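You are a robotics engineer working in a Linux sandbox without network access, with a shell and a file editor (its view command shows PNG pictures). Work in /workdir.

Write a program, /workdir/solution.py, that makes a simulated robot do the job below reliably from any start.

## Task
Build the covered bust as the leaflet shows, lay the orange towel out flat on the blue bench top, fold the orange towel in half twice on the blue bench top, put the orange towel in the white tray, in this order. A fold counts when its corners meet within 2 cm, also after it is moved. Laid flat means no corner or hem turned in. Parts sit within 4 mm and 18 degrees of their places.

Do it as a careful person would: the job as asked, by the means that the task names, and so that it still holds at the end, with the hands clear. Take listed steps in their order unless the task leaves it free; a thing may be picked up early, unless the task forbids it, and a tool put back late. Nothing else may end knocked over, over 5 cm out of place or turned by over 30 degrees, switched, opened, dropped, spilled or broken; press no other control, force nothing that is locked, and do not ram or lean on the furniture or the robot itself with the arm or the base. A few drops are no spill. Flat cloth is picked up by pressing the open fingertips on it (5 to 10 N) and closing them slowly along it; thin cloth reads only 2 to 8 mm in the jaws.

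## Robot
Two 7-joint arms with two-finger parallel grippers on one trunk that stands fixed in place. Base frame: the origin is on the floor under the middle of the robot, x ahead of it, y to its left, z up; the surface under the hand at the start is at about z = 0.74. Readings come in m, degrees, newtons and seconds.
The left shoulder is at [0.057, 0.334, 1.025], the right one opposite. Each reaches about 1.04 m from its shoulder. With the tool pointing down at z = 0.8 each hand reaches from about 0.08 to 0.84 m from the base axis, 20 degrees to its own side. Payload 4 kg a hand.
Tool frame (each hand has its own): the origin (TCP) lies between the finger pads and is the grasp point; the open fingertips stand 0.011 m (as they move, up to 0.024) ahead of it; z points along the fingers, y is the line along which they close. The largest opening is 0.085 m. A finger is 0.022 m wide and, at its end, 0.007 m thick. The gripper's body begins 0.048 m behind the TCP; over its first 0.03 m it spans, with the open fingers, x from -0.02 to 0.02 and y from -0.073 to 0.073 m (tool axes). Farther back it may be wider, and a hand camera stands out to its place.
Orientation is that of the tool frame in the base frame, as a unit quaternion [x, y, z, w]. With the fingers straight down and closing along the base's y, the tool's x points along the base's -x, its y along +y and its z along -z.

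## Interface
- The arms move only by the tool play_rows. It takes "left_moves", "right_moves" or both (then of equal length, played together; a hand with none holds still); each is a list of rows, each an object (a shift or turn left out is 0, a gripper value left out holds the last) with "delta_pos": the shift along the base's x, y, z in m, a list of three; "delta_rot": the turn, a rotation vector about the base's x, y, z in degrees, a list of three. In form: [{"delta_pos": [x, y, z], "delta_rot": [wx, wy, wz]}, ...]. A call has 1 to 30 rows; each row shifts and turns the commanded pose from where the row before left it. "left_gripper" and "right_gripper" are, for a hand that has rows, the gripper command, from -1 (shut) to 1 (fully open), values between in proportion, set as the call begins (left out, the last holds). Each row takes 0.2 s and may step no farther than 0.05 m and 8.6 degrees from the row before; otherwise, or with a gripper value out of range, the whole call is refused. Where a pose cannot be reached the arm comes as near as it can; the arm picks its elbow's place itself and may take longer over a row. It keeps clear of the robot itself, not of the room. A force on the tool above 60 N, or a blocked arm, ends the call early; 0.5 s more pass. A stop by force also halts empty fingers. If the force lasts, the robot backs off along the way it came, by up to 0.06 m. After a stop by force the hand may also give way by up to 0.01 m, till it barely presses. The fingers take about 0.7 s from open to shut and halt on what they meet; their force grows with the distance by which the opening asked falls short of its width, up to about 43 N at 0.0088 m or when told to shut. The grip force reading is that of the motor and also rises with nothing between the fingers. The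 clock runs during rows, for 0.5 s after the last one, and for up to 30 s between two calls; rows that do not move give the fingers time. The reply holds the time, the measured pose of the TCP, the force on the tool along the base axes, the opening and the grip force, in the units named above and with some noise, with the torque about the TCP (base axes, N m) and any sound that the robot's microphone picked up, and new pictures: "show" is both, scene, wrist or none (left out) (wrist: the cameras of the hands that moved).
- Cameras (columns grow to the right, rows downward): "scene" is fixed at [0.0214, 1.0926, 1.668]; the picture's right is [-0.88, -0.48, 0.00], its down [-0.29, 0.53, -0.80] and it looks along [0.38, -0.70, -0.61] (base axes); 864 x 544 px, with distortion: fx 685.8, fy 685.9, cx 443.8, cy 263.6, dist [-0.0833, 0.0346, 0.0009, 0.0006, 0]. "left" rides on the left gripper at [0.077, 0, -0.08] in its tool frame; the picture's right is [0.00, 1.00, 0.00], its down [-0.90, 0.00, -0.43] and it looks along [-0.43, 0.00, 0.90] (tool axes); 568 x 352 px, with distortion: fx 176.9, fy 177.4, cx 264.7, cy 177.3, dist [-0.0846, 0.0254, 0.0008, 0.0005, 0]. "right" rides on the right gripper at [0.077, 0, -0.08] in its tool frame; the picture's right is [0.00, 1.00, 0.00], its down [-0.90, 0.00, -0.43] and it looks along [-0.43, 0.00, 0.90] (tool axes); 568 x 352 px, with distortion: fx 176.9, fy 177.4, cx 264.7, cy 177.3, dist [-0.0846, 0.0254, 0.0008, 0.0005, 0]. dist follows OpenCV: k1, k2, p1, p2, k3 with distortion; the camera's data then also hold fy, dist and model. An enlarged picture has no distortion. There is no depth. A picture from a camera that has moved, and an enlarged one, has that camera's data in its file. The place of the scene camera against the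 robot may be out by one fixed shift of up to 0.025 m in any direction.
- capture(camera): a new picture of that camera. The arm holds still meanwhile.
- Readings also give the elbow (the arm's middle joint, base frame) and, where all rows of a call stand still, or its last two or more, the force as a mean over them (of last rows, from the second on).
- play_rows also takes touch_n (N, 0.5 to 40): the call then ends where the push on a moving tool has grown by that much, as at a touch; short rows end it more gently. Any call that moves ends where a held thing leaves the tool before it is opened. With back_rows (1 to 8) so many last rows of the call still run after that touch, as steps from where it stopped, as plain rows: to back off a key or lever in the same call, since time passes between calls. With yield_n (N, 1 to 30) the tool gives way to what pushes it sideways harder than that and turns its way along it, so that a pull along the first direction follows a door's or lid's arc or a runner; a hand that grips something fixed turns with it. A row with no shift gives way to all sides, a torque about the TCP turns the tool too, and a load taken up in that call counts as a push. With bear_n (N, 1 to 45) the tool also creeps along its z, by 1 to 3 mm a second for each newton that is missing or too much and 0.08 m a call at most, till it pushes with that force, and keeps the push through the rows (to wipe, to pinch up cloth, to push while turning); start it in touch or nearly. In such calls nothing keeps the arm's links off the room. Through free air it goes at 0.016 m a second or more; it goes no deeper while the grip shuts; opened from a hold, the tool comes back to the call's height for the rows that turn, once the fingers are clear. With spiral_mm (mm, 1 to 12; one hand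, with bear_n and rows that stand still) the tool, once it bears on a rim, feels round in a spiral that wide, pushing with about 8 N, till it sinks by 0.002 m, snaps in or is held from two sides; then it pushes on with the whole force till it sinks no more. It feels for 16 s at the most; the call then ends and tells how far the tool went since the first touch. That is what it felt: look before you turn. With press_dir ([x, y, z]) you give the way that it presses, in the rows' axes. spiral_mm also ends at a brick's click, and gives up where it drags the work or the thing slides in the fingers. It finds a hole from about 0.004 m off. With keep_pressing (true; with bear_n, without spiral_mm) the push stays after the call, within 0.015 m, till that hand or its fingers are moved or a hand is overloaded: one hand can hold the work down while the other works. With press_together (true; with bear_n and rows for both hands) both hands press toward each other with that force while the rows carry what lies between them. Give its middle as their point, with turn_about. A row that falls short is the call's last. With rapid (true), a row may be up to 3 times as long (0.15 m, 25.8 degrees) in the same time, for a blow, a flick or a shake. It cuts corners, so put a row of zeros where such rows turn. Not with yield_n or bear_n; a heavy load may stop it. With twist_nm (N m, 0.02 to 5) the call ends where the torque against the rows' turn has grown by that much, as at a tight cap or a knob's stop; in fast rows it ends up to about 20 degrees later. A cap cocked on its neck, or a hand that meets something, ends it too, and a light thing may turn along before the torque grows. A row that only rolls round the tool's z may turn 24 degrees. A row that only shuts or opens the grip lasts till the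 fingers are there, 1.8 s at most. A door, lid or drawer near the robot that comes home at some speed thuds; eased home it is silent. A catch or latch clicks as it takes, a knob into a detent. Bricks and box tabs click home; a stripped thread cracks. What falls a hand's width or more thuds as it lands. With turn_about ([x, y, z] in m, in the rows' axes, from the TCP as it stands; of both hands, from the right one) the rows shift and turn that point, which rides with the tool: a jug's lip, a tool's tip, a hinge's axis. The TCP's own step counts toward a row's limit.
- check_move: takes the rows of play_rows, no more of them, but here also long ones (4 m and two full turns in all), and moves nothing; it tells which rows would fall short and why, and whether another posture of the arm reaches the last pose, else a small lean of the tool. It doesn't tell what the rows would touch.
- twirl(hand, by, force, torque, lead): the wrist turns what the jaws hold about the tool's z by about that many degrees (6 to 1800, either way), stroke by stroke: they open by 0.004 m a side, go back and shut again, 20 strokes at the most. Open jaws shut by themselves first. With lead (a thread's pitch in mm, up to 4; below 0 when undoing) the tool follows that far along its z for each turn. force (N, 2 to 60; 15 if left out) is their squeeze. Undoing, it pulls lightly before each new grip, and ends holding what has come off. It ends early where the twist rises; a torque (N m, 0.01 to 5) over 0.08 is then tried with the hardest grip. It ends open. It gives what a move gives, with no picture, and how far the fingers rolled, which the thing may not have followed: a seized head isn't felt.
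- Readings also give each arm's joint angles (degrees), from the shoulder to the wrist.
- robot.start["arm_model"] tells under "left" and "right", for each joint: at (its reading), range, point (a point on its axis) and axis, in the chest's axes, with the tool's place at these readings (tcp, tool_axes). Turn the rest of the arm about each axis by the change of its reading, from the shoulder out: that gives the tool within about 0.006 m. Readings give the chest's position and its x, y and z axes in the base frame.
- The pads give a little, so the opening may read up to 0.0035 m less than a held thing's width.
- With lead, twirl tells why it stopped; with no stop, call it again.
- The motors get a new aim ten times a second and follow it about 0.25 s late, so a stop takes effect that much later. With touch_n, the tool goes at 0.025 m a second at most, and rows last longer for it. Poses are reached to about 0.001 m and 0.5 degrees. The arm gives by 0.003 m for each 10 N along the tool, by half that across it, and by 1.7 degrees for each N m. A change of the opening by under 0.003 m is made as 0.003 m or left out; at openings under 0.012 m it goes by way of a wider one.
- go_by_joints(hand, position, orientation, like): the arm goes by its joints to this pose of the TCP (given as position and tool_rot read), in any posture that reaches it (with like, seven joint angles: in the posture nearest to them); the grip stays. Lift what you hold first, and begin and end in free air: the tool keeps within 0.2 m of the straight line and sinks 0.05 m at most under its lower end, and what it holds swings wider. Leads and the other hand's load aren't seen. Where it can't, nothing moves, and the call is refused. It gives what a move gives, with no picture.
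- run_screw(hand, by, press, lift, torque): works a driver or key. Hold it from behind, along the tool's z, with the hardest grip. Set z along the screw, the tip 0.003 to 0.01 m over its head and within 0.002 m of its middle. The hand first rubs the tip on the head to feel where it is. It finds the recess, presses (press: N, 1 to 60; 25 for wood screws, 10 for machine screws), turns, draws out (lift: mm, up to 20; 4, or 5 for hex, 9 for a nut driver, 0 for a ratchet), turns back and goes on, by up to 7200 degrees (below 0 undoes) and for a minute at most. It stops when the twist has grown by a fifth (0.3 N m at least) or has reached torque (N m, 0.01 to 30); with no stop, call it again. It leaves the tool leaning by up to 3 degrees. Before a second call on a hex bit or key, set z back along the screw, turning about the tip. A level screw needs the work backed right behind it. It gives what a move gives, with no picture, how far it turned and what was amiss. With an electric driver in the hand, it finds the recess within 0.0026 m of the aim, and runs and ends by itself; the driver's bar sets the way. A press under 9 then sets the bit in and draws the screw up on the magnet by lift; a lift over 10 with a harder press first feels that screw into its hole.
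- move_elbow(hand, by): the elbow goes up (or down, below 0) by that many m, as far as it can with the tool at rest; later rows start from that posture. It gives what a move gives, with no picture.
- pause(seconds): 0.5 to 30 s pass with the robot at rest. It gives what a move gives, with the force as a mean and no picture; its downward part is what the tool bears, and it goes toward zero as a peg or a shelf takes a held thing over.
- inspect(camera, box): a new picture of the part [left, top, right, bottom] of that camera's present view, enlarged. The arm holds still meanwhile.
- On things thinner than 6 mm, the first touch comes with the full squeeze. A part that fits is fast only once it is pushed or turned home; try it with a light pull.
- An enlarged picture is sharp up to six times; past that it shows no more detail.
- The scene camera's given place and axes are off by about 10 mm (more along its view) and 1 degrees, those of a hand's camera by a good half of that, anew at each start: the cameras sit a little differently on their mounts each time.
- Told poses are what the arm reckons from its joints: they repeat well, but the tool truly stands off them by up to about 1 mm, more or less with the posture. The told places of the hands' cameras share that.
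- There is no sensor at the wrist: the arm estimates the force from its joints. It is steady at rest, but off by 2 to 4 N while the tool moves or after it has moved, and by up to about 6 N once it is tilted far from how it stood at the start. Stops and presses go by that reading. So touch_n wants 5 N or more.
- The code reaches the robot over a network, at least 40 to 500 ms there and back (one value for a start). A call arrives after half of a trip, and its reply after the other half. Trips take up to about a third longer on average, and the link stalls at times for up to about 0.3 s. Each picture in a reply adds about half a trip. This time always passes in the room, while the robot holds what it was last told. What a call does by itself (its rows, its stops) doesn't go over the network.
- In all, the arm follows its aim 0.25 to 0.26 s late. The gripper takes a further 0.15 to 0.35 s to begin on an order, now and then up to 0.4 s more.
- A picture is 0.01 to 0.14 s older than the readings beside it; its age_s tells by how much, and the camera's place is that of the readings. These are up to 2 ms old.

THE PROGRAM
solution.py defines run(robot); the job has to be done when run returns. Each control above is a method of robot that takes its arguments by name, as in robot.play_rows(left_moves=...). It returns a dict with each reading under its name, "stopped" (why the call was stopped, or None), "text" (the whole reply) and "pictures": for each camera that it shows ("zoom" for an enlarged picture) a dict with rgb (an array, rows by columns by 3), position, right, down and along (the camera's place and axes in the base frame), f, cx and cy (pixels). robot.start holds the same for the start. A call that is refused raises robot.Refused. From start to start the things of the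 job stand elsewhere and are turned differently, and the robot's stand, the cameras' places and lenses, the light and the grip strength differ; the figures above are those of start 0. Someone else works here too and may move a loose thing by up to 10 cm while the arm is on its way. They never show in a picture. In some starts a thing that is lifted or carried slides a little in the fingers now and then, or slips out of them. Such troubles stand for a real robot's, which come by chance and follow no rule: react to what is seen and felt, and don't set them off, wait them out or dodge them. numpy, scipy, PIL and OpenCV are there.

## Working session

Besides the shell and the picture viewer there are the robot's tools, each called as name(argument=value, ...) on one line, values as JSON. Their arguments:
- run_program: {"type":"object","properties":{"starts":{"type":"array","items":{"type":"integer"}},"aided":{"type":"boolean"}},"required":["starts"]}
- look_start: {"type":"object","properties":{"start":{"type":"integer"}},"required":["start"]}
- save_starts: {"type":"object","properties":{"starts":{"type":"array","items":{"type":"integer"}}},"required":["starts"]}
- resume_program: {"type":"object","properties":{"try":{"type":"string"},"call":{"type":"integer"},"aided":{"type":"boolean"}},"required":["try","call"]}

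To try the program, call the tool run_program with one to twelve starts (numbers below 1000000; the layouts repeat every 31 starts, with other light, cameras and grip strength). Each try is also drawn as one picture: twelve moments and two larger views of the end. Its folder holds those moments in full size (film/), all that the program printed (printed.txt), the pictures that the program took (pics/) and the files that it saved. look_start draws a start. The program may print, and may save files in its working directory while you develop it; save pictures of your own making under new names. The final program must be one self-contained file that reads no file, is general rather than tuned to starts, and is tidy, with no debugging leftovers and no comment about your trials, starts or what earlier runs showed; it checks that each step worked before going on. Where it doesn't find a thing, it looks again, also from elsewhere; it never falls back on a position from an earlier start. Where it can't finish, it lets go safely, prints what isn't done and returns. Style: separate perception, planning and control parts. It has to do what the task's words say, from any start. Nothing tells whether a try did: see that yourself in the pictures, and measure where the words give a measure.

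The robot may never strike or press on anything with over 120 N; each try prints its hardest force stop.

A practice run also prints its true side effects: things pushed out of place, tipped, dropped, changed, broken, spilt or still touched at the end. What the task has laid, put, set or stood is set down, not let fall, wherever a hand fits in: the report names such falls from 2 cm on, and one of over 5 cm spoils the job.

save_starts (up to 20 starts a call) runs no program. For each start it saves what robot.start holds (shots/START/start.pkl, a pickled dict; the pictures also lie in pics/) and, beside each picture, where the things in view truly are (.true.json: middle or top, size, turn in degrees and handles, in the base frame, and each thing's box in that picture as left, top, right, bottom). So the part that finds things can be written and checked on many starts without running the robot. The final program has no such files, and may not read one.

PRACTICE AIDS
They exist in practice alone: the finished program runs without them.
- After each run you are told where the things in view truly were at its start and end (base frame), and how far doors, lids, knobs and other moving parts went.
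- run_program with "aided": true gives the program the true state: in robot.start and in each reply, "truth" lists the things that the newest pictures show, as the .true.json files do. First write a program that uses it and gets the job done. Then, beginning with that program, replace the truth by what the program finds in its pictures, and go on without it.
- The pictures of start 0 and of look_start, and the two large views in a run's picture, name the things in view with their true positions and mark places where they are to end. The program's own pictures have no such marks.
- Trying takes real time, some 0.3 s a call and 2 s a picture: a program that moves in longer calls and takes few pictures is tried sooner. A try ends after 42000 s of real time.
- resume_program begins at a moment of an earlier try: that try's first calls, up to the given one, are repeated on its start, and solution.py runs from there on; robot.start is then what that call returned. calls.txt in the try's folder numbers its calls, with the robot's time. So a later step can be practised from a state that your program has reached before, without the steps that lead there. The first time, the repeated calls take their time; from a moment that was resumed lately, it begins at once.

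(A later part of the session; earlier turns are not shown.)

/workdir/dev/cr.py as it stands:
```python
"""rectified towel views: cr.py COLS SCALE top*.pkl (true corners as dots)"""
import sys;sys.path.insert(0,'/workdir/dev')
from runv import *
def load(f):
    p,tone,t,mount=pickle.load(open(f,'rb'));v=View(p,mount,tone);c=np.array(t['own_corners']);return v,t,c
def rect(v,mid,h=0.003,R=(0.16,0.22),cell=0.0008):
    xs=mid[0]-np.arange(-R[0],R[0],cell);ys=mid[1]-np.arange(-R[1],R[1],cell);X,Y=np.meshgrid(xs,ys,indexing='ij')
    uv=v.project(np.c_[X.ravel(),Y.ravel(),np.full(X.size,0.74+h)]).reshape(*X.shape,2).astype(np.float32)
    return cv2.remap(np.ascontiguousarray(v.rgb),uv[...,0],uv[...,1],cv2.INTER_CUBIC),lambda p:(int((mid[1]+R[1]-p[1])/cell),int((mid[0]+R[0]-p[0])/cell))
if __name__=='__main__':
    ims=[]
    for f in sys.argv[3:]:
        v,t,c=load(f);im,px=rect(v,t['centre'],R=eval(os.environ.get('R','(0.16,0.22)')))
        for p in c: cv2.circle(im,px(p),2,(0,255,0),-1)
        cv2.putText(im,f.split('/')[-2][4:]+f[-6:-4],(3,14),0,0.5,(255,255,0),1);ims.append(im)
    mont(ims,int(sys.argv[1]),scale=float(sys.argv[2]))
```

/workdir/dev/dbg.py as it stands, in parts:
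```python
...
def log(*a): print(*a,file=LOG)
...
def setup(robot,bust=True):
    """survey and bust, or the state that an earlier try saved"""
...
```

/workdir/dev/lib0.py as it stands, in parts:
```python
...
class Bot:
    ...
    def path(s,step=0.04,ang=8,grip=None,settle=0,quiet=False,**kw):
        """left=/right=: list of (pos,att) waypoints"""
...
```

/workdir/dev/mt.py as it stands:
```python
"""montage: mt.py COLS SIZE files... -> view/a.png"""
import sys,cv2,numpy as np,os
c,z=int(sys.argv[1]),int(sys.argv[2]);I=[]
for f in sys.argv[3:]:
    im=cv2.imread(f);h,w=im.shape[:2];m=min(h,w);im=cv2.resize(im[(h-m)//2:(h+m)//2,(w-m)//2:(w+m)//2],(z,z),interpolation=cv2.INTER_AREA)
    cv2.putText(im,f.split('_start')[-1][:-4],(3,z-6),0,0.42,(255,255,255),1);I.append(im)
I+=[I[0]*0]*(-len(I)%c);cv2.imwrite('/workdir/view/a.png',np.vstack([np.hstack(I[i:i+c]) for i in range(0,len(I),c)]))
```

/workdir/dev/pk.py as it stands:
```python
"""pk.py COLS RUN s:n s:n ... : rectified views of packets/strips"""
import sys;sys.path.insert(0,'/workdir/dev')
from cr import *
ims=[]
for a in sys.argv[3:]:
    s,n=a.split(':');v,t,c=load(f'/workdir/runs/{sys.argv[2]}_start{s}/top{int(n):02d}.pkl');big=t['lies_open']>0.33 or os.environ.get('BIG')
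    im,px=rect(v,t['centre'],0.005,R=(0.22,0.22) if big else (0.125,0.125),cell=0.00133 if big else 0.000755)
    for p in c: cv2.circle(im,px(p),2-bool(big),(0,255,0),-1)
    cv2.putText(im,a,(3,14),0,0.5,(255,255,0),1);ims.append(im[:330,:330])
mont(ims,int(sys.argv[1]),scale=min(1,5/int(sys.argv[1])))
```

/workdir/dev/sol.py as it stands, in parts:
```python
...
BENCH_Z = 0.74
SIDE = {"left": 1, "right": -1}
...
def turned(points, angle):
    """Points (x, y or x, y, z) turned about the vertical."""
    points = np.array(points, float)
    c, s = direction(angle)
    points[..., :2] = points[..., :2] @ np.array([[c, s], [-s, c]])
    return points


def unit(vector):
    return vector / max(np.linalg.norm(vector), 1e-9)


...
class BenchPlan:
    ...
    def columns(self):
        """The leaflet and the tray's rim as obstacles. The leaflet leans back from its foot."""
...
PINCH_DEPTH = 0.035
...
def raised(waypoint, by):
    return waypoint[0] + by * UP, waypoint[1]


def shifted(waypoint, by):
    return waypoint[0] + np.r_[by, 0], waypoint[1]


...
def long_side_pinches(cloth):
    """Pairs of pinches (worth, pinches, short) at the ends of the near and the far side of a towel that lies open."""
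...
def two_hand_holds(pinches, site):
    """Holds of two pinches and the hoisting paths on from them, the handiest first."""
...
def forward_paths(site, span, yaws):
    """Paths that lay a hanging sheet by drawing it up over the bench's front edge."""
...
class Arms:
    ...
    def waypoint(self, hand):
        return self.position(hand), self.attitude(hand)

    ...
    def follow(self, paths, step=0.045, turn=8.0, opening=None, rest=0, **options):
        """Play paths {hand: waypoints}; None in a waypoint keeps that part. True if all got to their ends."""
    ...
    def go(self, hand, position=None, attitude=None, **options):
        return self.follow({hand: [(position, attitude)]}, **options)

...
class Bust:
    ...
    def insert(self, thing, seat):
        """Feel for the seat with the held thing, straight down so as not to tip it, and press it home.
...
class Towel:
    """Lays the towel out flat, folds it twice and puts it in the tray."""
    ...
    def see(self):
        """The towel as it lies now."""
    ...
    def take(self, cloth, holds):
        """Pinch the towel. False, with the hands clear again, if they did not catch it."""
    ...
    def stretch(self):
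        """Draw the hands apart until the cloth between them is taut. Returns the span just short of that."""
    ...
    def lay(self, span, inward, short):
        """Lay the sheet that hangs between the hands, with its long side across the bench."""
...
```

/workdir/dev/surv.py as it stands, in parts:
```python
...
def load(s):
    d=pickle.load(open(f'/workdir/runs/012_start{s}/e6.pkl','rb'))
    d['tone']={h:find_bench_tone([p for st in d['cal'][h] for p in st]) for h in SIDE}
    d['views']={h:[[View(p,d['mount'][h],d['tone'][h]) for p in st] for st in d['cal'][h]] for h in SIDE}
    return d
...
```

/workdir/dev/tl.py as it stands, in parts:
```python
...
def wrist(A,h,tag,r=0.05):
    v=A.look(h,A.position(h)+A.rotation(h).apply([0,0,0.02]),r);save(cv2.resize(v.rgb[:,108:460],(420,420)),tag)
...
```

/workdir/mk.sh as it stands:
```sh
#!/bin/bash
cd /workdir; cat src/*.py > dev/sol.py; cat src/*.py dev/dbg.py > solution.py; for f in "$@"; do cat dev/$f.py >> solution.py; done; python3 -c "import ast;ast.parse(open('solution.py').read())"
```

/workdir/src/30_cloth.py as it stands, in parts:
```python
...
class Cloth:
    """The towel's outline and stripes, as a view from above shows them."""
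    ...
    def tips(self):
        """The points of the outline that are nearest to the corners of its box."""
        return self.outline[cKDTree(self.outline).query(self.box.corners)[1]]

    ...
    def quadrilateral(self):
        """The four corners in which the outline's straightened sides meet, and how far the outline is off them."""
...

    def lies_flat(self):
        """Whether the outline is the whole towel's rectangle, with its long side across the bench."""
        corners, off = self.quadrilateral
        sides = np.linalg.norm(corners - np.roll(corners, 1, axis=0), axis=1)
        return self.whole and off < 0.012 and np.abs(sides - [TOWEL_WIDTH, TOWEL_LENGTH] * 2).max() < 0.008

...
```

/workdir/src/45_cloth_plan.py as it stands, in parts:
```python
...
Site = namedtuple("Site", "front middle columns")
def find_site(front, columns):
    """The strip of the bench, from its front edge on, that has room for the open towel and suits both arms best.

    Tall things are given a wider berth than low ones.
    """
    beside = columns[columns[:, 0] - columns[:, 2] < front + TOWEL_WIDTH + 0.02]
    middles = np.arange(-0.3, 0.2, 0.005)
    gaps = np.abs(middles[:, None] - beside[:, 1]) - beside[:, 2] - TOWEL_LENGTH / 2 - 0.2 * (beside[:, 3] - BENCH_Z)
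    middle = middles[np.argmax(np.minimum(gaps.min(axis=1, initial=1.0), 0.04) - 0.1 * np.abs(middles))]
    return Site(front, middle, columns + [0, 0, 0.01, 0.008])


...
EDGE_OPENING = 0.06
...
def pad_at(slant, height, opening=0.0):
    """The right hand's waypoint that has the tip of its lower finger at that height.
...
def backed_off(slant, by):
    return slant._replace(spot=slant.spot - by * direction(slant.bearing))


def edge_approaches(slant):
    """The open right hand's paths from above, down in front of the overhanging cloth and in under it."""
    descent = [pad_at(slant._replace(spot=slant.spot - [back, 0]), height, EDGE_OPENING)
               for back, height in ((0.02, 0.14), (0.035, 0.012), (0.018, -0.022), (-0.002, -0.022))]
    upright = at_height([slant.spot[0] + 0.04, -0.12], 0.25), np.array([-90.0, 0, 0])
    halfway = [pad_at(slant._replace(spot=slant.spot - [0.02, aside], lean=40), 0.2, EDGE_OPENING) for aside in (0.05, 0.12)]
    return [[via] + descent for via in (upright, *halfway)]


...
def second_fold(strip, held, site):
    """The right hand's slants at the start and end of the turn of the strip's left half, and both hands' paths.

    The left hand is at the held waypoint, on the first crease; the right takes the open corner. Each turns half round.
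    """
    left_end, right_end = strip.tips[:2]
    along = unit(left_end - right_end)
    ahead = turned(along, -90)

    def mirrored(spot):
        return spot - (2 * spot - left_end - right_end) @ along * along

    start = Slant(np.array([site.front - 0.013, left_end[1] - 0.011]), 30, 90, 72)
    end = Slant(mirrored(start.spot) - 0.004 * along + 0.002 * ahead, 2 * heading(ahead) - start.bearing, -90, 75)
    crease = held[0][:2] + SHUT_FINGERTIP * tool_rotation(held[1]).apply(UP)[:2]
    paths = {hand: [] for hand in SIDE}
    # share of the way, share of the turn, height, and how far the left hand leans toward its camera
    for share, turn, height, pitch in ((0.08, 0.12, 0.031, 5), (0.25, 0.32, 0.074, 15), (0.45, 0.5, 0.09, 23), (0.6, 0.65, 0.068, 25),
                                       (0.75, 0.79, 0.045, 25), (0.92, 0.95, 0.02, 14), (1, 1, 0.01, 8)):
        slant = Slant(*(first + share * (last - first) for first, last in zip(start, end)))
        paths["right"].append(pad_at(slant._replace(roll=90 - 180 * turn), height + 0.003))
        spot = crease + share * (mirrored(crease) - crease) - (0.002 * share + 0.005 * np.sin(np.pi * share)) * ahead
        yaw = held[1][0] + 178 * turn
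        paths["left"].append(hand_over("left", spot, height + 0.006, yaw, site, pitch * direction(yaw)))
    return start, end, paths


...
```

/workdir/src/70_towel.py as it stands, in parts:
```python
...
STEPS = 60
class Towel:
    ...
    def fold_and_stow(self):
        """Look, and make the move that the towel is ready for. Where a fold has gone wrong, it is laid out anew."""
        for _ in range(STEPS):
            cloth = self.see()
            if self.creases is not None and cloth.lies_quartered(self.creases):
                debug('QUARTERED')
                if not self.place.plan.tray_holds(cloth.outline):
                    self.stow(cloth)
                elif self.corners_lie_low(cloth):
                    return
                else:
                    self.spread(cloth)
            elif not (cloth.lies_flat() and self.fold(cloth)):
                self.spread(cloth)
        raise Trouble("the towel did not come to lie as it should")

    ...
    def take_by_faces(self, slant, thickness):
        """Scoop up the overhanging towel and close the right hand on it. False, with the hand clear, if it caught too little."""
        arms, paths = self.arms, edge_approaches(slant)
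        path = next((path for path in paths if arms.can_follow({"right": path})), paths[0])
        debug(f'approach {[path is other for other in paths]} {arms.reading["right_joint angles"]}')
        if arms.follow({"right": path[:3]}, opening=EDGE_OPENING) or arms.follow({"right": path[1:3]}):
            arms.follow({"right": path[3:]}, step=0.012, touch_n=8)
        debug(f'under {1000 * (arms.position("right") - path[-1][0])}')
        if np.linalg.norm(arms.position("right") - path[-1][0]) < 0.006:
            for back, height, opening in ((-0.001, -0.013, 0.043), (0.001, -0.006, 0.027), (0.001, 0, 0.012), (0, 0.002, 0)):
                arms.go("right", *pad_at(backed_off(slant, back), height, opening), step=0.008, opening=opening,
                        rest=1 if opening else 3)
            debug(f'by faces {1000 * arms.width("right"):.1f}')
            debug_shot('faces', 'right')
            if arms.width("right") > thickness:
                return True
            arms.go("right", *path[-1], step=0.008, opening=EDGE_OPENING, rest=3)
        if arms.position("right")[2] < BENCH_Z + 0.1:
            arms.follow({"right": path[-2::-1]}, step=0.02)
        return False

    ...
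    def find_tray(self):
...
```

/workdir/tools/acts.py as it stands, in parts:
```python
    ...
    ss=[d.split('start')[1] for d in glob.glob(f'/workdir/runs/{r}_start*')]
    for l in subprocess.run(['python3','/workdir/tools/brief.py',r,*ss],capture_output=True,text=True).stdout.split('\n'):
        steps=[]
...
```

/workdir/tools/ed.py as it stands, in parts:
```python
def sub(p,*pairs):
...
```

View /workdir/view/b.png

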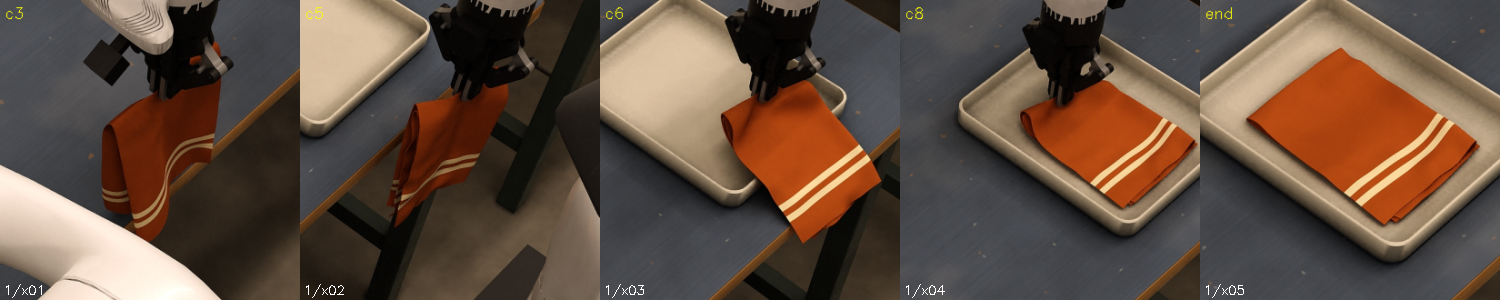

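View /workdir/view/a.png

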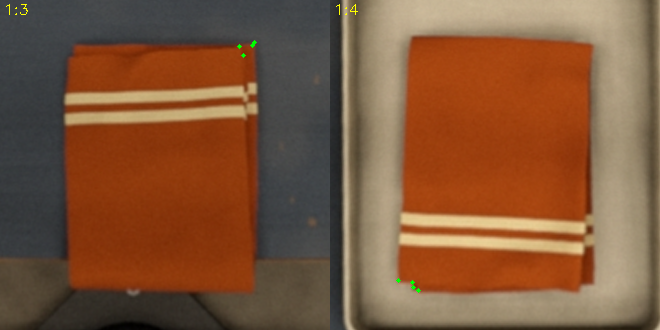

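```bash
cd /workdir; cat > tools/stows.py <<'EOF'
"""stows.py RUN... : corner offsets (toward end, toward open side, z) of the packet, by layer, from F2 to the tray"""
import sys,re,glob,pickle,numpy as np
for r in sys.argv[1:]:
  for d in sorted(glob.glob(f'/workdir/runs/{r}_start*')):
    last=None;tag=None
    for l in open(d+'/log.txt'):
        if 'FOLD 2' in l: tag='F2'
        if 'SLIDE' in l: tag='sl'
        if ' STOW' in l: tag='ST'
        if 'QUARTERED' in l and last: print(' ok',end='')
        if m:=re.search(r'corner height (\S+)',l): print(' h',m[1],end='')
        if 'DONE' in l and 'BUST' not in l: print(' DONE',end='')
        if m:=re.search(r'VIEW(\d+) (\[\[.*?\]\])',l):
            last=None
            if tag:
                c=np.array(eval(m[2]),float);t=pickle.load(open(f'{d}/top{int(m[1]):02d}.pkl','rb'))[2];mid=1000*np.array(t['centre'][:2])
                w=c[:,:2].mean(0)-mid;sp=np.linalg.norm(c[:,None]-c,axis=2).max()
                ax=np.array([[0,np.sign(w[1])],[np.sign(w[0]),0]]) if abs(w[1])>abs(w[0]) else np.array([[np.sign(w[0]),0],[0,np.sign(w[1])]])
                o=np.c_[(c[:,:2]-c[:,:2].mean(0))@ax.T,c[:,2]-c[:,2].min()].round().astype(int)
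                if tag!='sl' or '-v' in sys.argv: print(f"\n{d.split('start')[1]}:{m[1]} {tag} {sp:.0f}",*[f'{a},{b},{z}' for a,b,z in o] if sp<45 else '',end='');last=1
            tag=None
print()
EOF
python3 tools/stows.py 108 107 110
```

```text
31:19 F2 13 6,-5,5 0,3,12 0,1,2 -4,1,0 ok
31:22 ST 29 -1,7,0 0,3,1 5,-3,8 -5,-8,24
33:14 F2 24 3,-6,22 -2,2,3 2,2,2 -2,1,0 ok
33:17 ST 26 -4,8,0 0,-3,3 4,1,10 -2,-5,22 ok DONE
35:9 F2 22 -2,-1,3 3,-12,9 0,4,0 -2,8,0
36:9 F2 32 15,-4,0 13,1,0 -13,3,2 -16,0,5
43:22 F2 22 8,-7,13 -2,0,3 2,2,1 -6,4,0 ok
44:23 F2 14 4,2,7 -5,6,8 2,-4,1 0,-5,0
58:12 F2 10 3,4,2 -1,2,0 2,-4,6 -5,-2,4 ok
58:15 ST 23 5,3,7 -3,-4,21 -5,6,0 3,-4,2 ok DONE
60:8 F2 27 4,0,0 -1,4,4 1,4,12 -4,-8,25 ok
60:11 ST 17 0,0,16 2,2,10 2,-4,1 -4,2,0 ok DONE
1:4 ST 16 -6,2,0 0,-5,1 4,2,6 1,0,14 ok DONE
1:4 ST 17 -3,9,2 4,-6,4 2,-2,1 -2,-1,0
```

```bash
cd /workdir; for d in runs/108_start* runs/087_start1; do grep -B1 "FOLD 1" $d/log.txt | grep VIEW | sed "s|^|${d#runs/} |" | cut -c1-150; done | awk '{$3="";print}' | cut -c1-125 | head -40
```

```text
108_start31 #275  VIEW8 [[687, 125, 9], [417, 123, 1], [416, -239, 16], [687, -242, 18]] open 0.96 top 18 area 1.00 whole Tru
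108_start31 #417  VIEW17 [[676, 128, 1], [407, 127, 1], [406, -245, 3], [669, -228, 23]] open 1.0 top 23 area 0.99 whole True
108_start32 #242  VIEW6 [[668, 7, 18], [407, 2, 1], [412, -370, 1], [671, -367, 20]] open 0.97 top 20 area 0.98 whole True mi
108_start32 #326  VIEW11 [[676, 8, 16], [411, -1, 1], [415, -371, 1], [679, -364, 17]] open 0.98 top 17 area 1.00 whole True 
108_start32 #441  VIEW18 [[407, 8, 1], [674, 8, 16], [683, -365, 13], [412, -365, 3]] open 1.0 top 16 area 1.01 whole True mi
108_start32 #515  VIEW23 [[404, -15, 4], [668, -15, 17], [671, -388, 18], [412, -387, 3]] open 0.98 top 18 area 1.00 whole Tr
108_start33 #357  VIEW12 [[721, 4, 19], [461, -2, 2], [458, -374, 1], [721, -368, 20]] open 0.96 top 20 area 0.99 whole True 
108_start34 #262  VIEW8 [[412, 64, 1], [679, 57, 16], [684, -318, 10], [409, -313, 1]] open 1.0 top 17 area 1.01 whole True m
108_start34 #360  VIEW14 [[679, 53, 6], [406, 76, 1], [383, -301, 1], [645, -307, 23]] open 0.98 top 23 area 0.98 whole True 
108_start34 #403  VIEW17 [[415, 58, 1], [679, 62, 17], [682, -315, 16], [420, -306, 11]] open 0.99 top 17 area 1.00 whole Tru
108_start35 #424  VIEW5 [[463, 117, 1], [731, 103, 15], [717, -268, 9], [447, -254, 1]] open 1.0 top 15 area 1.01 whole True 
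108_start35 #447  VIEW7 [[432, 118, 1], [700, 101, 14], [682, -269, 9], [410, -251, 1]] open 1.0 top 14 area 1.02 whole True 
108_start35 #584  VIEW14 [[413, -257, 1], [682, -272, 1], [703, 95, 1], [438, 118, 5]] open 1.0 top 12 area 1.00 whole True m
108_start36 #379  VIEW7 [[688, -259, 16], [421, -238, 1], [455, 138, 1], [725, 106, 1]] open 1.0 top 16 area 1.01 whole True 
108_start36 #532  VIEW16 [[432, 101, 3], [707, 84, 1], [698, -280, 11], [428, -275, 1]] open 0.99 top 12 area 1.00 whole True
108_start36 #645  VIEW23 [[678, -267, 1], [404, -244, -1], [432, 130, 6], [701, 96, 12]] open 1.0 top 12 area 1.00 whole True
108_start36 #660  VIEW24 [[670, -267, 1], [402, -239, -3], [430, 123, 8], [698, 91, 12]] open 0.97 top 12 area 0.97 whole Tru
108_start43 #491  VIEW20 [[637, 155, 8], [366, 151, 8], [365, -225, 2], [636, -209, 15]] open 1.0 top 16 area 1.00 whole True
108_start44 #695  VIEW21 [[736, 182, 11], [461, 175, 1], [468, -199, 1], [734, -183, 23]] open 1.0 top 23 area 1.02 whole Tru
108_start55 #202  VIEW5 [[445, 224, 1], [720, 216, 1], [709, -158, 1], [434, -151, 1]] open 1.0 top 7 area 1.00 whole True mi
108_start55 #304  VIEW11 [[468, 217, 1], [736, 207, 16], [742, -160, 8], [469, -160, 1]] open 1.0 top 16 area 1.00 whole True
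108_start58 #376  VIEW9 [[345, -348, 4], [615, -345, 17], [624, 26, 10], [351, 25, 10]] open 1.0 top 17 area 1.02 whole True 
108_start60 #293  VIEW6 [[784, -316, 16], [516, -311, 1], [517, 64, 1], [783, 58, 16]] open 1.0 top 17 area 1.00 whole True m
087_start1 #202  VIEW4 [[691, -22, 1], [416, -18, 1], [412, -391, 1], [683, -395, 7]] open 1.0 top 9 area 0.99 whole True mis
087_start1 #432  VIEW17 [[704, 8, 7], [432, 27, 1], [394, -333, 1], [664, -361, 7]] open 0.98 top 11 area 0.98 whole True mis
087_start1 #632  VIEW28 [[376, -371, 3], [652, -363, 2], [649, 4, 13], [384, 2, 10]] open 0.99 top 13 area 0.99 whole True mi
087_start1 #739  VIEW35 [[379, -384, 3], [654, -368, 4], [646, -2, 8], [376, -10, 8]] open 0.98 top 13 area 0.99 whole True m
087_start1 #935  VIEW49 [[633, 4, 4], [357, -12, 3], [372, -386, 5], [645, -368, 9]] open 1.0 top 9 area 1.02 whole True misf
087_start1 #1019  VIEW55 [[643, -391, 14], [377, -384, 4], [383, -20, 2], [649, -31, 2]] open 0.98 top 15 area 0.99 whole Tru
087_start1 #1285  VIEW76 [[376, 13, 1], [640, 9, 19], [650, -358, 10], [377, -358, 1]] open 0.97 top 19 area 1.00 whole True 
087_start1 #1565  VIEW92 [[666, 10, 20], [410, 9, 4], [410, -364, 3], [666, -362, 17]] open 0.96 top 20 area 0.98 whole True 
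087_start1 #1639  VIEW96 [[665, 8, 20], [412, 2, 4], [411, -374, 4], [666, -362, 17]] open 0.97 top 20 area 0.99 whole True m
```

```bash
cd /workdir; cat > dev/e30.py <<'EOF'

STATE='087_start1'
def both(A,tag,r=0.045):
    for h in SIDE: wrist(A,h,tag,r)
def run(robot):
    S,A,P=setup(robot);T=Towel(P);c=T.see()
    pairs=list(long_side_pinches(c));_,pinches,_=pairs[1]
    holds,paths=next(two_hand_holds(pinches,T.site))
    T.take(c,holds);both(A,'pinched')
    A.follow(paths,step=0.025,turn=6);span=T.stretch();both(A,'hang')
    paths=forward_paths(T.site,span,A.yaw);A.follow(paths,step=0.022,turn=6);both(A,'down')
    st={h:A.waypoint(h) for h in SIDE};o=np.array([1,0])
    A.follow({h:[shifted(st[h],0.012*o)] for h in SIDE},step=0.008,opening=0.024,rest=2);both(A,'open')
    A.follow({h:[shifted(st[h],0.028*o)] for h in SIDE},step=0.009);both(A,'mid')
    A.follow({h:[raised(shifted(st[h],0.045*o),b) for b in(0,0.03)] for h in SIDE},step=0.009);both(A,'up',0.07)
    T.see()
EOF
./mk.sh x e30
```

```text
(no output)
```

resume_program(try="087_start1", call=202, aided=true)

```text
start 1: the program crashed; ended at 340 s after 8 calls; force stops 0; side effects: none; picture: runs/111_start1/film.png
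truly, at the start (base frame, m): walnut plinth middle [0.424, 0.153, 0.761], turned -116.0 degrees; grey bust neck middle [0.521, 0.388, 0.772], turned -122.0 degrees; grey bust head middle [0.532, 0.096, 0.773], turned 123.0 degrees; clear dust cover middle [0.708, 0.323, 0.825], turned -138.0 degrees; orange towel middle [0.571, -0.214, 0.759], its own corners [[0.532, -0.182, 0.741], [0.63, -0.111, 0.754], [0.62, -0.21, 0.769], [0.516, -0.348, 0.741]], 30% lying open; blue bench top top [0.72, -0.15, 0.74], turned -90.0 degrees; white tray top [0.56, -0.52, 0.744], turned -90.0 degrees; bust stand middle [0.665, 0.14, 0.757], turned -90.0 degrees; white tray middle [0.56, -0.52, 0.755], turned -90.0 degrees; leaflet middle [0.876, -0.218, 0.873], turned -78.0 degrees
truly, at the end (base frame, m): walnut plinth middle [0.666, 0.118, 0.781], turned -91.0 degrees; grey bust neck middle [0.666, 0.122, 0.814], turned -90.0 degrees; grey bust head middle [0.665, 0.148, 0.863], turned -90.0 degrees; clear dust cover middle [0.665, 0.138, 0.839], turned -137.0 degrees; orange towel middle [0.551, -0.206, 0.741], its own corners [[0.691, -0.022, 0.741], [0.416, -0.018, 0.741], [0.412, -0.391, 0.741], [0.683, -0.395, 0.747]], 100% lying open; blue bench top top [0.72, -0.15, 0.74], turned -90.0 degrees; white tray top [0.56, -0.523, 0.744], turned -90.0 degrees; leaflet middle [0.876, -0.218, 0.873], turned -78.0 degrees
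Traceback (most recent call last):
  File "solution.py", line 2445, in run
    holds,paths=next(two_hand_holds(pinches,T.site))
                ~~~~^^^^^^^^^^^^^^^^^^^^^^^^^^^^^^^^
StopIteration
```

```bash
cd /workdir; d=$(ls -d runs/* | sort | tail -1); echo $d; cut -c1-150 $d/log.txt | awk 'NR%2==0 || /VIEW/'; python3 dev/mt.py 6 260 $d/x0[13579].png $d/x11.png $d/x0[2468].png $d/x1[02].png
```

```text
runs/111_start1
#6 t336 site (np.float64(0.359), np.float64(-0.17999999999999988)) | w 85.3 F [0.9, 1.6, -0.5] j7 -55
#8 t339 VIEW1 [[691, -22, 1], [416, -18, 1], [412, -391, 1], [683, -395, 7]] open 1.0 top 9 area 0.99 whole True misfit 4 sides [270.9 373.1 271.6 372[ WARN:0@0.029] global loadsave.cpp:275 findDecoder imread_('runs/111_start1/x0[13579].png'): can't open/read file: check file path/integrity
Traceback (most recent call last):
  File "/workdir/dev/mt.py", line 5, in <module>
    im=cv2.imread(f);h,w=im.shape[:2];m=min(h,w);im=cv2.resize(im[(h-m)//2:(h+m)//2,(w-m)//2:(w+m)//2],(z,z),interpolation=cv2.INTER_AREA)
                         ^^^^^^^^
AttributeError: 'NoneType' object has no attribute 'shape'
```

View /workdir/view/a.png

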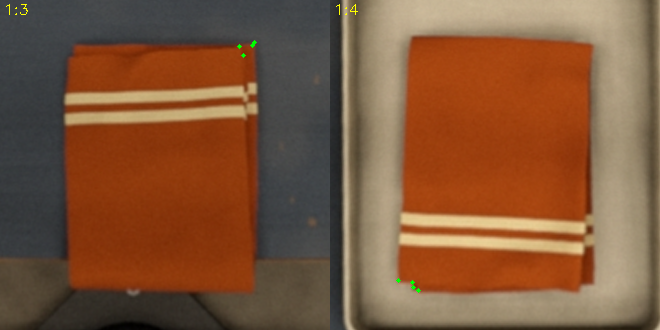

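```bash
cd /workdir; python3 - <<'EOF'
s=open('dev/e30.py').read()
s=s.replace("c=T.see()\n","c=T.see();T.site=T.site._replace(columns=T.site.columns-[0,0,0.012,0.008])\n",1)
open('dev/e30.py','w').write(s)
EOF
./mk.sh x e30
```

```text
(no output)
```

resume_program(try="087_start1", call=202, aided=true)

```text
start 1: the program ran to its end; ended at 380 s after 39 calls; force stops 0; side effects: none; picture: runs/112_start1/film.png
truly, at the start (base frame, m): walnut plinth middle [0.424, 0.153, 0.761], turned -116.0 degrees; grey bust neck middle [0.521, 0.388, 0.772], turned -122.0 degrees; grey bust head middle [0.532, 0.096, 0.773], turned 123.0 degrees; clear dust cover middle [0.708, 0.323, 0.825], turned -138.0 degrees; orange towel middle [0.571, -0.214, 0.759], its own corners [[0.532, -0.182, 0.741], [0.63, -0.111, 0.754], [0.62, -0.21, 0.769], [0.516, -0.348, 0.741]], 30% lying open; blue bench top top [0.72, -0.15, 0.74], turned -90.0 degrees; white tray top [0.56, -0.52, 0.744], turned -90.0 degrees; bust stand middle [0.665, 0.14, 0.757], turned -90.0 degrees; white tray middle [0.56, -0.52, 0.755], turned -90.0 degrees; leaflet middle [0.876, -0.218, 0.873], turned -78.0 degrees
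truly, at the end (base frame, m): walnut plinth middle [0.666, 0.118, 0.781], turned -91.0 degrees; grey bust neck middle [0.666, 0.122, 0.814], turned -90.0 degrees; grey bust head middle [0.665, 0.148, 0.863], turned -90.0 degrees; clear dust cover middle [0.665, 0.138, 0.839], turned -137.0 degrees; orange towel middle [0.56, -0.192, 0.741], its own corners [[0.685, 0.004, 0.741], [0.411, -0.016, 0.741], [0.439, -0.391, 0.741], [0.712, -0.362, 0.745]], 99% lying open; blue bench top top [0.72, -0.15, 0.74], turned -90.0 degrees; white tray top [0.56, -0.523, 0.744], turned -90.0 degrees
```

```bash
cd /workdir; d=$(ls -d runs/* | sort | tail -1); echo $d; cut -c1-150 $d/log.txt | awk 'NR%2==0 || /VIEW/'; python3 dev/mt.py 6 260 $d/x0[13579].png $d/x11.png $d/x0[2468].png $d/x1[02].png
```

```text
runs/112_start1
#6 t335 site (np.float64(0.359), np.float64(-0.17999999999999988)) | w 85.3 F [0.2, 1.3, -0.3] j7 -55
#8 t339 VIEW1 [[691, -22, 1], [416, -18, 1], [412, -391, 1], [683, -395, 7]] open 1.0 top 9 area 0.99 whole True misfit 4 sides [270.7 372.9 271.6 373
  NEAR #12 left 3 at [671.1 -36.9 770.6] [89.4  0.2  0.1] ['run', 'take', 'pinch', 'grip']
#17 pinched [[656, -23, 1], [417, -18, 1], [411, -391, 1], [649, -392, 10]] open 0.96 top 18 w 2.4 6.5
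#22 t362 stretched 0.358 | w 2.4 F [-0.4, -4.7, -0.6] j7 49
#24 hang [[455, 14, 312], [452, 1, 72], [458, -369, 75], [455, -366, 319]] open 0.09 top 328 w 2.4 1.7
#28 down [[649, 12, 5], [407, 3, 1], [408, -369, 1], [649, -365, 13]] open 0.91 top 21 w 2.4 1.7
#31 open [[676, 1, 1], [413, 0, 1], [412, -375, 1], [663, -355, 25]] open 0.97 top 25 w 23.5 23.5
#34 mid [[686, 1, 1], [412, -4, 1], [421, -381, 1], [680, -357, 24]] open 0.98 top 25 w 23.5 23.5
#36 up [[685, 4, 1], [411, -16, 1], [439, -391, 1], [712, -362, 5]] open 0.99 top 10 w 23.5 23.5
#39 t380 VIEW2 [[685, 4, 1], [411, -16, 1], [439, -391, 1], [712, -362, 5]] open 0.99 top 10 area 0.99 whole True misfit 6 sides [268.8 375.8 271.2 37
```

View /workdir/view/a.png

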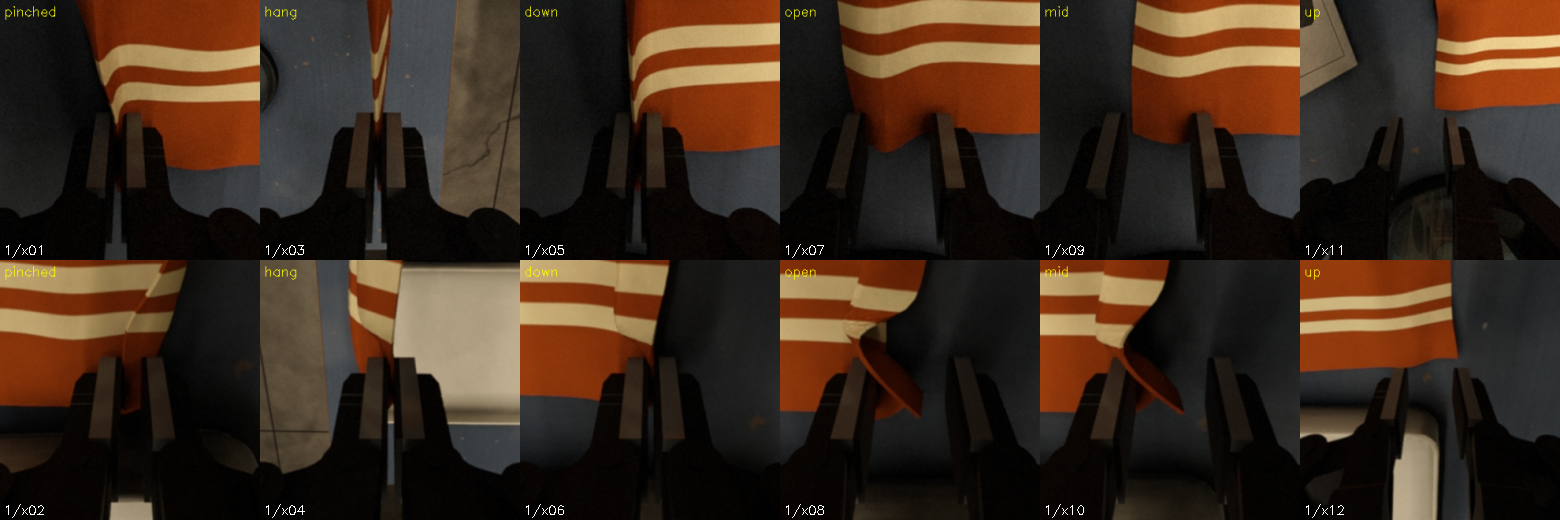

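```bash
cd /workdir; cat > dev/e30.py <<'EOF'

STATE='087_start1'
def run(robot):
    global PINCH_DEPTH
    S,A,P=setup(robot);T=Towel(P);T.site=T.site._replace(columns=T.site.columns-[0,0,0.012,0.008])
    for d,o in ((41,33),(41,33),(33,42),(41,33),(33,42),(45,36),(45,36),(33,42),(37,30),(37,30)):
        c=T.see();PINCH_DEPTH=d/1000
        _,pinches,_=list(long_side_pinches(c))[1];pinches=[p._replace(opening=o/1000) for p in pinches]
        holds,paths=next(two_hand_holds(pinches,T.site));log('VAR',d,o)
        if not T.take(c,holds): continue
        for h in SIDE: wrist(A,h,f'{d} {o}',0.045)
        A.follow(paths,step=0.025,turn=6);span=T.stretch();T.lay(span,np.array([-1,0]),False)
    T.see()
EOF
./mk.sh x e30
```

```text
(no output)
```

resume_program(try="087_start1", call=202, aided=true)

```text
start 1: the program ran to its end; ended at 659 s after 182 calls; force stops 0; side effects: none; picture: runs/113_start1/film.png
truly, at the start (base frame, m): walnut plinth middle [0.424, 0.153, 0.761], turned -116.0 degrees; grey bust neck middle [0.521, 0.388, 0.772], turned -122.0 degrees; grey bust head middle [0.532, 0.096, 0.773], turned 123.0 degrees; clear dust cover middle [0.708, 0.323, 0.825], turned -138.0 degrees; orange towel middle [0.571, -0.214, 0.759], its own corners [[0.532, -0.182, 0.741], [0.63, -0.111, 0.754], [0.62, -0.21, 0.769], [0.516, -0.348, 0.741]], 30% lying open; blue bench top top [0.72, -0.15, 0.74], turned -90.0 degrees; white tray top [0.56, -0.52, 0.744], turned -90.0 degrees; bust stand middle [0.665, 0.14, 0.757], turned -90.0 degrees; white tray middle [0.56, -0.52, 0.755], turned -90.0 degrees; leaflet middle [0.876, -0.218, 0.873], turned -78.0 degrees
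truly, at the end (base frame, m): walnut plinth middle [0.666, 0.118, 0.781], turned -91.0 degrees; grey bust neck middle [0.666, 0.122, 0.814], turned -90.0 degrees; grey bust head middle [0.665, 0.148, 0.863], turned -90.0 degrees; clear dust cover middle [0.665, 0.138, 0.839], turned -137.0 degrees; orange towel middle [0.604, -0.166, 0.742], its own corners [[0.634, 0.012, 0.741], [0.506, 0.028, 0.741], [0.47, -0.344, 0.741], [0.641, -0.356, 0.741]], 76% lying open; blue bench top top [0.72, -0.15, 0.74], turned -90.0 degrees; white tray top [0.56, -0.523, 0.744], turned -90.0 degrees; leaflet middle [0.876, -0.218, 0.873], turned -78.0 degrees
```

```bash
cd /workdir; d=$(ls -d runs/* | sort | tail -1); echo $d; grep -E "VAR|VIEW|pinched" $d/log.txt | sed -E 's/array\([^)]*\), //g; s/ \| w.*//; s/^#[0-9]+ t[0-9]+ //; s/whole True //' | cut -c1-150
```

```text
runs/113_start1
VIEW1 [[691, -22, 1], [416, -18, 1], [412, -391, 1], [683, -395, 7]] open 1.0 top 9 area 0.99 misfit 4 sides [270.9 372.8 272.1 373.3]
VAR 41 33
pinched [('left', 0.0), ('right', 2.0)]
VIEW2 [[691, -22, 1], [421, -12, 1], [405, -386, 1], [679, -387, 7]] open 0.98 top 9 area 0.99 misfit 4 sides [267.  374.1 273.  372.3]
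VAR 41 33
pinched [('left', 0.0), ('right', 2.4)]
VIEW3 [[685, -21, 1], [414, -25, 1], [421, -398, 1], [666, -385, 1]] open 0.94 top 23 area 0.94 misfit 9 sides [274.6 374.2 239.4 374.1]
VAR 33 42
pinched [('left', 2.7), ('right', 2.4)]
VIEW4 [[689, -1, 1], [415, -8, 1], [428, -383, 1], [696, -363, 1]] open 0.99 top 17 area 0.98 misfit 12 sides [265.2 374.1 275.6 373.3]
VAR 41 33
pinched [('left', 0.7), ('right', 2.4)]
VIEW5 [[682, -1, 1], [421, -6, 1], [427, -380, 1], [691, -365, 7]] open 0.97 top 13 area 0.97 misfit 7 sides [262.3 372.4 271.5 372.9]
VAR 33 42
pinched [('left', 2.4), ('right', 2.4)]
VIEW6 [[691, 3, 1], [417, -5, 1], [432, -380, 1], [694, -349, 3]] open 0.98 top 17 area 0.98 misfit 10 sides [270.5 373.5 266.5 371.2]
VAR 45 36
pinched [('left', 2.4), ('right', 2.0)]
VIEW7 [[626, 6, 1], [419, -10, 1], [444, -384, 1], [686, -338, 1]] open 0.88 top 18 area 0.88 misfit 10 sides [236.9 373.9 242.7 374.5]
VAR 45 36
pinched [('left', 2.4), ('right', 2.4)]
VIEW8 [[655, -2, 1], [484, 13, 1], [461, -363, 1], [679, -360, 1]] open 0.78 top 28 area 0.79 misfit 7 sides [202.5 373.9 229.8 369.8]
VAR 33 42
pinched [('left', 3.7), ('right', 2.7)]
VIEW9 [[672, 12, 1], [504, 27, 1], [472, -348, 1], [650, -357, 1]] open 0.78 top 17 area 0.78 misfit 10 sides [205.2 374.5 221.3 369.5]
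VAR 37 30
pinched [('left', 3.7), ('right', 0.0)]
VIEW10 [[645, 14, 1], [507, 27, 1], [473, -346, 1], [644, -357, 1]] open 0.77 top 19 area 0.77 misfit 13 sides [195.7 371.1 224.3 377.2]
VAR 37 30
pinched [('left', 0.0), ('right', 0.0)]
VIEW11 [[634, 12, 1], [506, 28, 1], [470, -344, 1], [641, -356, 1]] open 0.76 top 19 area 0.76 misfit 6 sides [190.9 370.  226.6 376.3]
```

```bash
cd /workdir; cat > tools/curl.py <<'EOF'
"""curl.py RUN... : the far left corner from the flat towel to the packet"""
import sys,re,glob,numpy as np
for r in sys.argv[1:]:
  for d in sorted(glob.glob(f'/workdir/runs/{r}_start*')):
    f2=None;c=None
    for l in open(d+'/log.txt'):
        if m:=re.search(r'site \(np.float64\(([\d.]+)',l): E=1000*float(m[1])
        if m:=re.search(r'VIEW(\d+) (\[\[.*?\]\])',l):
            c=np.array(eval(m[2]))
            if f2 is not None:
                print(f"{r} {d.split('start')[1]}:{m[1]} flat z FL {flat[o[0],2]} NL {flat[o[1],2]} FR {flat[o[3],2]} | over FL {E-f2[o[0],0]:.0f},{f2[o[0],2]} NL {E-f2[o[1],0]:.0f},{f2[o[1],2]} w {w} | packet z {c[o,2]} xy {(c[o[:3],:2]-c[o[3],:2]).tolist()}");f2=None
        if 'FOLD 1' in l:
            flat=c;q=c[:,:2]-c[:,:2].mean(0);o=[int(np.argmax(q@s)) for s in ((1,1),(-1,1),(-1,-1),(1,-1))]
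        if m:=re.search(r'by faces (\S+)',l): w=m[1]
        if 'FOLD 2' in l: f2=c
EOF
python3 tools/curl.py 108 102 101 100 099 098
```

```text
108 31:19 flat z FL 1 NL 1 FR 23 | over FL 22,-10 NL 26,-12 w 2.3 | packet z [ 6 13  3  1] xy [[6, -10], [-2, -4], [0, -4]]
108 33:14 flat z FL 19 NL 2 FR 20 | over FL 12,-23 NL 25,-14 w 2.9 | packet z [23  4  3  1] xy [[7, -5], [-1, 0], [-1, -4]]
108 35:9 flat z FL 14 NL 1 FR 9 | over FL 13,-16 NL 29,-5 w 2.9 | packet z [10  4  1  1] xy [[16, -3], [5, 2], [-4, 2]]
108 36:9 flat z FL 1 NL 1 FR 16 | over FL 25,0 NL 29,1 w 2.6 | packet z [6 3 1 1] xy [[-4, 31], [-7, 28], [-5, 2]]
108 43:22 flat z FL 8 NL 8 FR 15 | over FL 19,-14 NL 27,1 w 3.7 | packet z [14  4  2  1] xy [[11, -14], [4, -4], [2, -8]]
108 44:23 flat z FL 11 NL 1 FR 23 | over FL 18,-16 NL 22,-13 w 2.8 | packet z [8 9 2 1] xy [[-7, -4], [-11, 5], [-1, -2]]
108 58:12 flat z FL 10 NL 10 FR 17 | over FL 14,-14 NL 22,11 w 2.7 | packet z [7 5 3 1] xy [[6, -3], [4, 4], [-2, -4]]
108 60:8 flat z FL 16 NL 1 FR 16 | over FL 11,-18 NL 18,-17 w 2.7 | packet z [26 13  5  1] xy [[8, 8], [-4, 3], [-4, 5]]
102 1:4 flat z FL 1 NL 1 FR 7 | over FL 13,0 NL 16,1 w 2.0 | packet z [7 6 2 1] xy [[10, 1], [7, 9], [0, -2]]
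```

```bash
cd /workdir; python3 - <<'EOF'
import pickle,glob,json,numpy as np
np.set_printoptions(precision=1,suppress=True)
for d in sorted(glob.glob('runs/108_start*')):
    s=pickle.load(open(d+'/state.pkl','rb'));t=s['plan']['tray'];st=s['poses'][0]
    print(d[-2:],None if t is None else (1000*(t[:2]-(st[:2]+[0.055,-0.29]+[-0.16,-0.37])),round(t[2],1)))
EOF
BIG=1 python3 dev/pk.py 3 108 35:11 55:24 58:3
```

```text
31 (array([ 0.9, -3.8]), np.float64(0.0))
32 (array([-0.1, -7.5]), np.float64(0.0))
33 (array([ 1.7, -5.4]), np.float64(0.0))
34 (array([-1.5, -9.3]), np.float64(0.0))
35 (array([  2.2, -11.6]), np.float64(0.0))
36 (array([ 0.1, -8.4]), np.float64(0.0))
38 (array([-0.9, -7.1]), np.float64(0.0))
43 (array([-3.4, -4.4]), np.float64(0.0))
44 (array([-1.5, -5.2]), np.float64(0.0))
55 (array([ 3.6, -6.5]), np.float64(0.0))
58 (array([-3.7, -7.2]), np.float64(0.0))
60 (array([ 4.6, -5.4]), np.float64(0.0))
```

View /workdir/view/a.png

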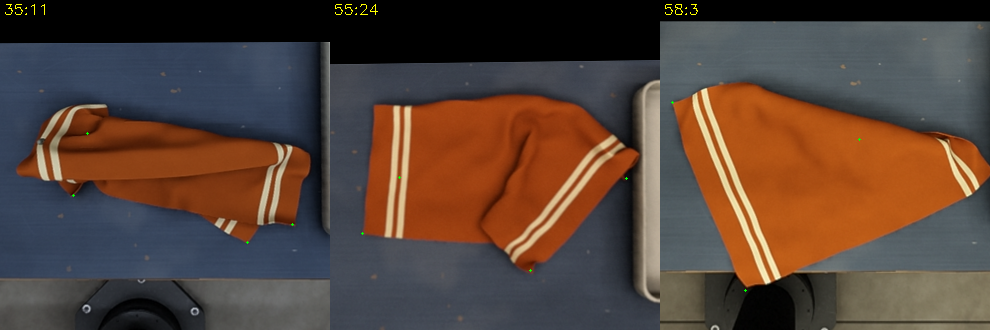

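```bash
cd /workdir; cat > /tmp/e1.py <<'EOF'
import sys;sys.path.insert(0,'/workdir/tools')
from ed import sub
sub('src/45_cloth_plan.py',
 ('''    return Site(front, middle, columns + [0, 0, 0.01, 0.008])''',
  '''    return Site(front, middle, columns + np.outer(np.where(columns[:, 3] > BENCH_Z + 0.1, 0.008, 0.002), [0, 0, 1, 1]))'''),
 ('''    descent = [pad_at(slant._replace(spot=slant.spot - [back, 0]), height, EDGE_OPENING)
               for back, height in ((0.02, 0.14), (0.035, 0.012), (0.018, -0.022), (-0.002, -0.022))]''',
  '''    descent = [pad_at(slant._replace(spot=slant.spot + [-back, 0.005]), height, EDGE_OPENING)
               for back, height in ((0.02, 0.14), (0.035, 0.012), (0.018, -0.026), (-0.004, -0.026))]'''),
 ('''    left_end, right_end = strip.tips[:2]
''','''    left_end, right_end = strip.near_corners()
'''),
 ('''left_end[1] - 0.011]), 30, 90, 72)''','''left_end[1] - 0.008]), 30, 90, 72)'''),
 ('''mirrored(start.spot) - 0.004 * along + 0.002 * ahead,''','''mirrored(start.spot) - 0.008 * along - 0.001 * ahead,'''),
)
sub('src/30_cloth.py',
 ('''    def lies_flat(self):''','''    def near_corners(self):
        """The left and right end of the near side as they would lie if level: where its line meets the hems farther in."""
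        left, right = self.quadrilateral[0][:2]
        along = unit(left - right)
        ahead, aside = ((self.outline - right) @ np.c_[turned(along, -90), along]).T
        aside = aside[np.abs(ahead - 0.045) < 0.012]
        return right + np.outer([aside.max(), aside.min()], along)

    def lies_flat(self):'''))
sub('src/70_towel.py',
 ('''            for back, height, opening in ((-0.001, -0.013, 0.043), (0.001, -0.006, 0.027), (0.001, 0, 0.012), (0, 0.002, 0)):
                arms.go("right", *pad_at(backed_off(slant, back), height, opening), step=0.008, opening=opening,
                        rest=1 if opening else 3)
''','''            for offset, height, opening in (([0.003, 0.005], -0.013, 0.043), ([0.001, 0.003], -0.006, 0.027),
                                            ([0, 0], 0, 0.012), ([0, 0], 0.002, 0)):
                arms.go("right", *pad_at(slant._replace(spot=slant.spot + offset), height, opening), step=0.008, opening=opening,
                        rest=1 if opening else 3)
'''),
 ('''        for _ in range(STEPS):
            cloth = self.see()
''','''        for step in range(STEPS):
            if step % 10 == 0:
                self.find_tray()
            cloth = self.see()
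'''),
)
EOF
python3 /tmp/e1.py; ./mk.sh d1; cat dev/cr.py; cat > /tmp/t.py <<'EOF'
import sys;sys.path.insert(0,'/workdir/dev')
from cr import *
import re,glob
for d in sorted(glob.glob('/workdir/runs/108_start*')):
    for l in open(d+'/log.txt'):
        if m:=re.search(r'VIEW(\d+)',l): n=int(m[1])
        if 'FOLD 2' in l:
            v,t,c=load(f'{d}/top{n:02d}.pkl');s=Cloth(v,np.array(t['centre']),0.003);k=s.near_corners();c=c[np.argsort(-c[:,1])]
            print(d[-2:],n,'new-tips',(1000*(k-s.tips[:2])).round().ravel(),'new-true L',(1000*(k[0]-c[:2,:2])).round().tolist(),(1000*(c[:2,2]-.74)).round(),'R',(1000*(k[1]-c[2:,:2])).round().tolist())
EOF
python3 /tmp/t.py
```

```text
"""rectified towel views: cr.py COLS SCALE top*.pkl (true corners as dots)"""
import sys;sys.path.insert(0,'/workdir/dev')
from runv import *
def load(f):
    p,tone,t,mount=pickle.load(open(f,'rb'));v=View(p,mount,tone);c=np.array(t['own_corners']);return v,t,c
def rect(v,mid,h=0.003,R=(0.16,0.22),cell=0.0008):
    xs=mid[0]-np.arange(-R[0],R[0],cell);ys=mid[1]-np.arange(-R[1],R[1],cell);X,Y=np.meshgrid(xs,ys,indexing='ij')
    uv=v.project(np.c_[X.ravel(),Y.ravel(),np.full(X.size,0.74+h)]).reshape(*X.shape,2).astype(np.float32)
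    return cv2.remap(np.ascontiguousarray(v.rgb),uv[...,0],uv[...,1],cv2.INTER_CUBIC),lambda p:(int((mid[1]+R[1]-p[1])/cell),int((mid[0]+R[0]-p[0])/cell))
if __name__=='__main__':
    ims=[]
    for f in sys.argv[3:]:
        v,t,c=load(f);im,px=rect(v,t['centre'],R=eval(os.environ.get('R','(0.16,0.22)')))
        for p in c: cv2.circle(im,px(p),2,(0,255,0),-1)
        cv2.putText(im,f.split('/')[-2][4:]+f[-6:-4],(3,14),0,0.5,(255,255,0),1);ims.append(im)
    mont(ims,int(sys.argv[1]),scale=float(sys.argv[2]))
31 18 new-tips [-8.  7. -5. -0.] new-true L [[-6.0, 1.0], [-3.0, 7.0]] [-10. -12.] R [[-3.0, -3.0], [-3.0, 2.0]]
33 13 new-tips [ -6.  13. -10.  -1.] new-true L [[-15.0, 1.0], [-2.0, 8.0]] [-23. -14.] R [[-9.0, -3.0], [-8.0, 1.0]]
35 8 new-tips [-2.  8. -6. -4.] new-true L [[-18.0, 2.0], [-2.0, 3.0]] [-16.  -5.] R [[-3.0, -5.0], [-7.0, -2.0]]
36 8 new-tips [-1.  4. -8. -6.] new-true L [[-0.0, 5.0], [-4.0, 10.0]] [1. 0.] R [[-8.0, -1.0], [-14.0, -0.0]]
43 21 new-tips [-1.  7. -7. -2.] new-true L [[-11.0, -2.0], [-3.0, 5.0]] [-14.   1.] R [[-6.0, -8.0], [-7.0, -0.0]]
44 22 new-tips [-11.   9.  -4.  -3.] new-true L [[-9.0, 2.0], [-6.0, 12.0]] [-16. -13.] R [[-5.0, -2.0], [-3.0, -0.0]]
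58 11 new-tips [-4.  0. -4. -2.] new-true L [[-15.0, -2.0], [-7.0, 4.0]] [-14.  11.] R [[-7.0, -4.0], [-4.0, 0.0]]
60 7 new-tips [-11.  10.  -6.  -2.] new-true L [[-11.0, 1.0], [-18.0, 2.0]] [-17. -18.] R [[-2.0, -5.0], [-5.0, -0.0]]
```

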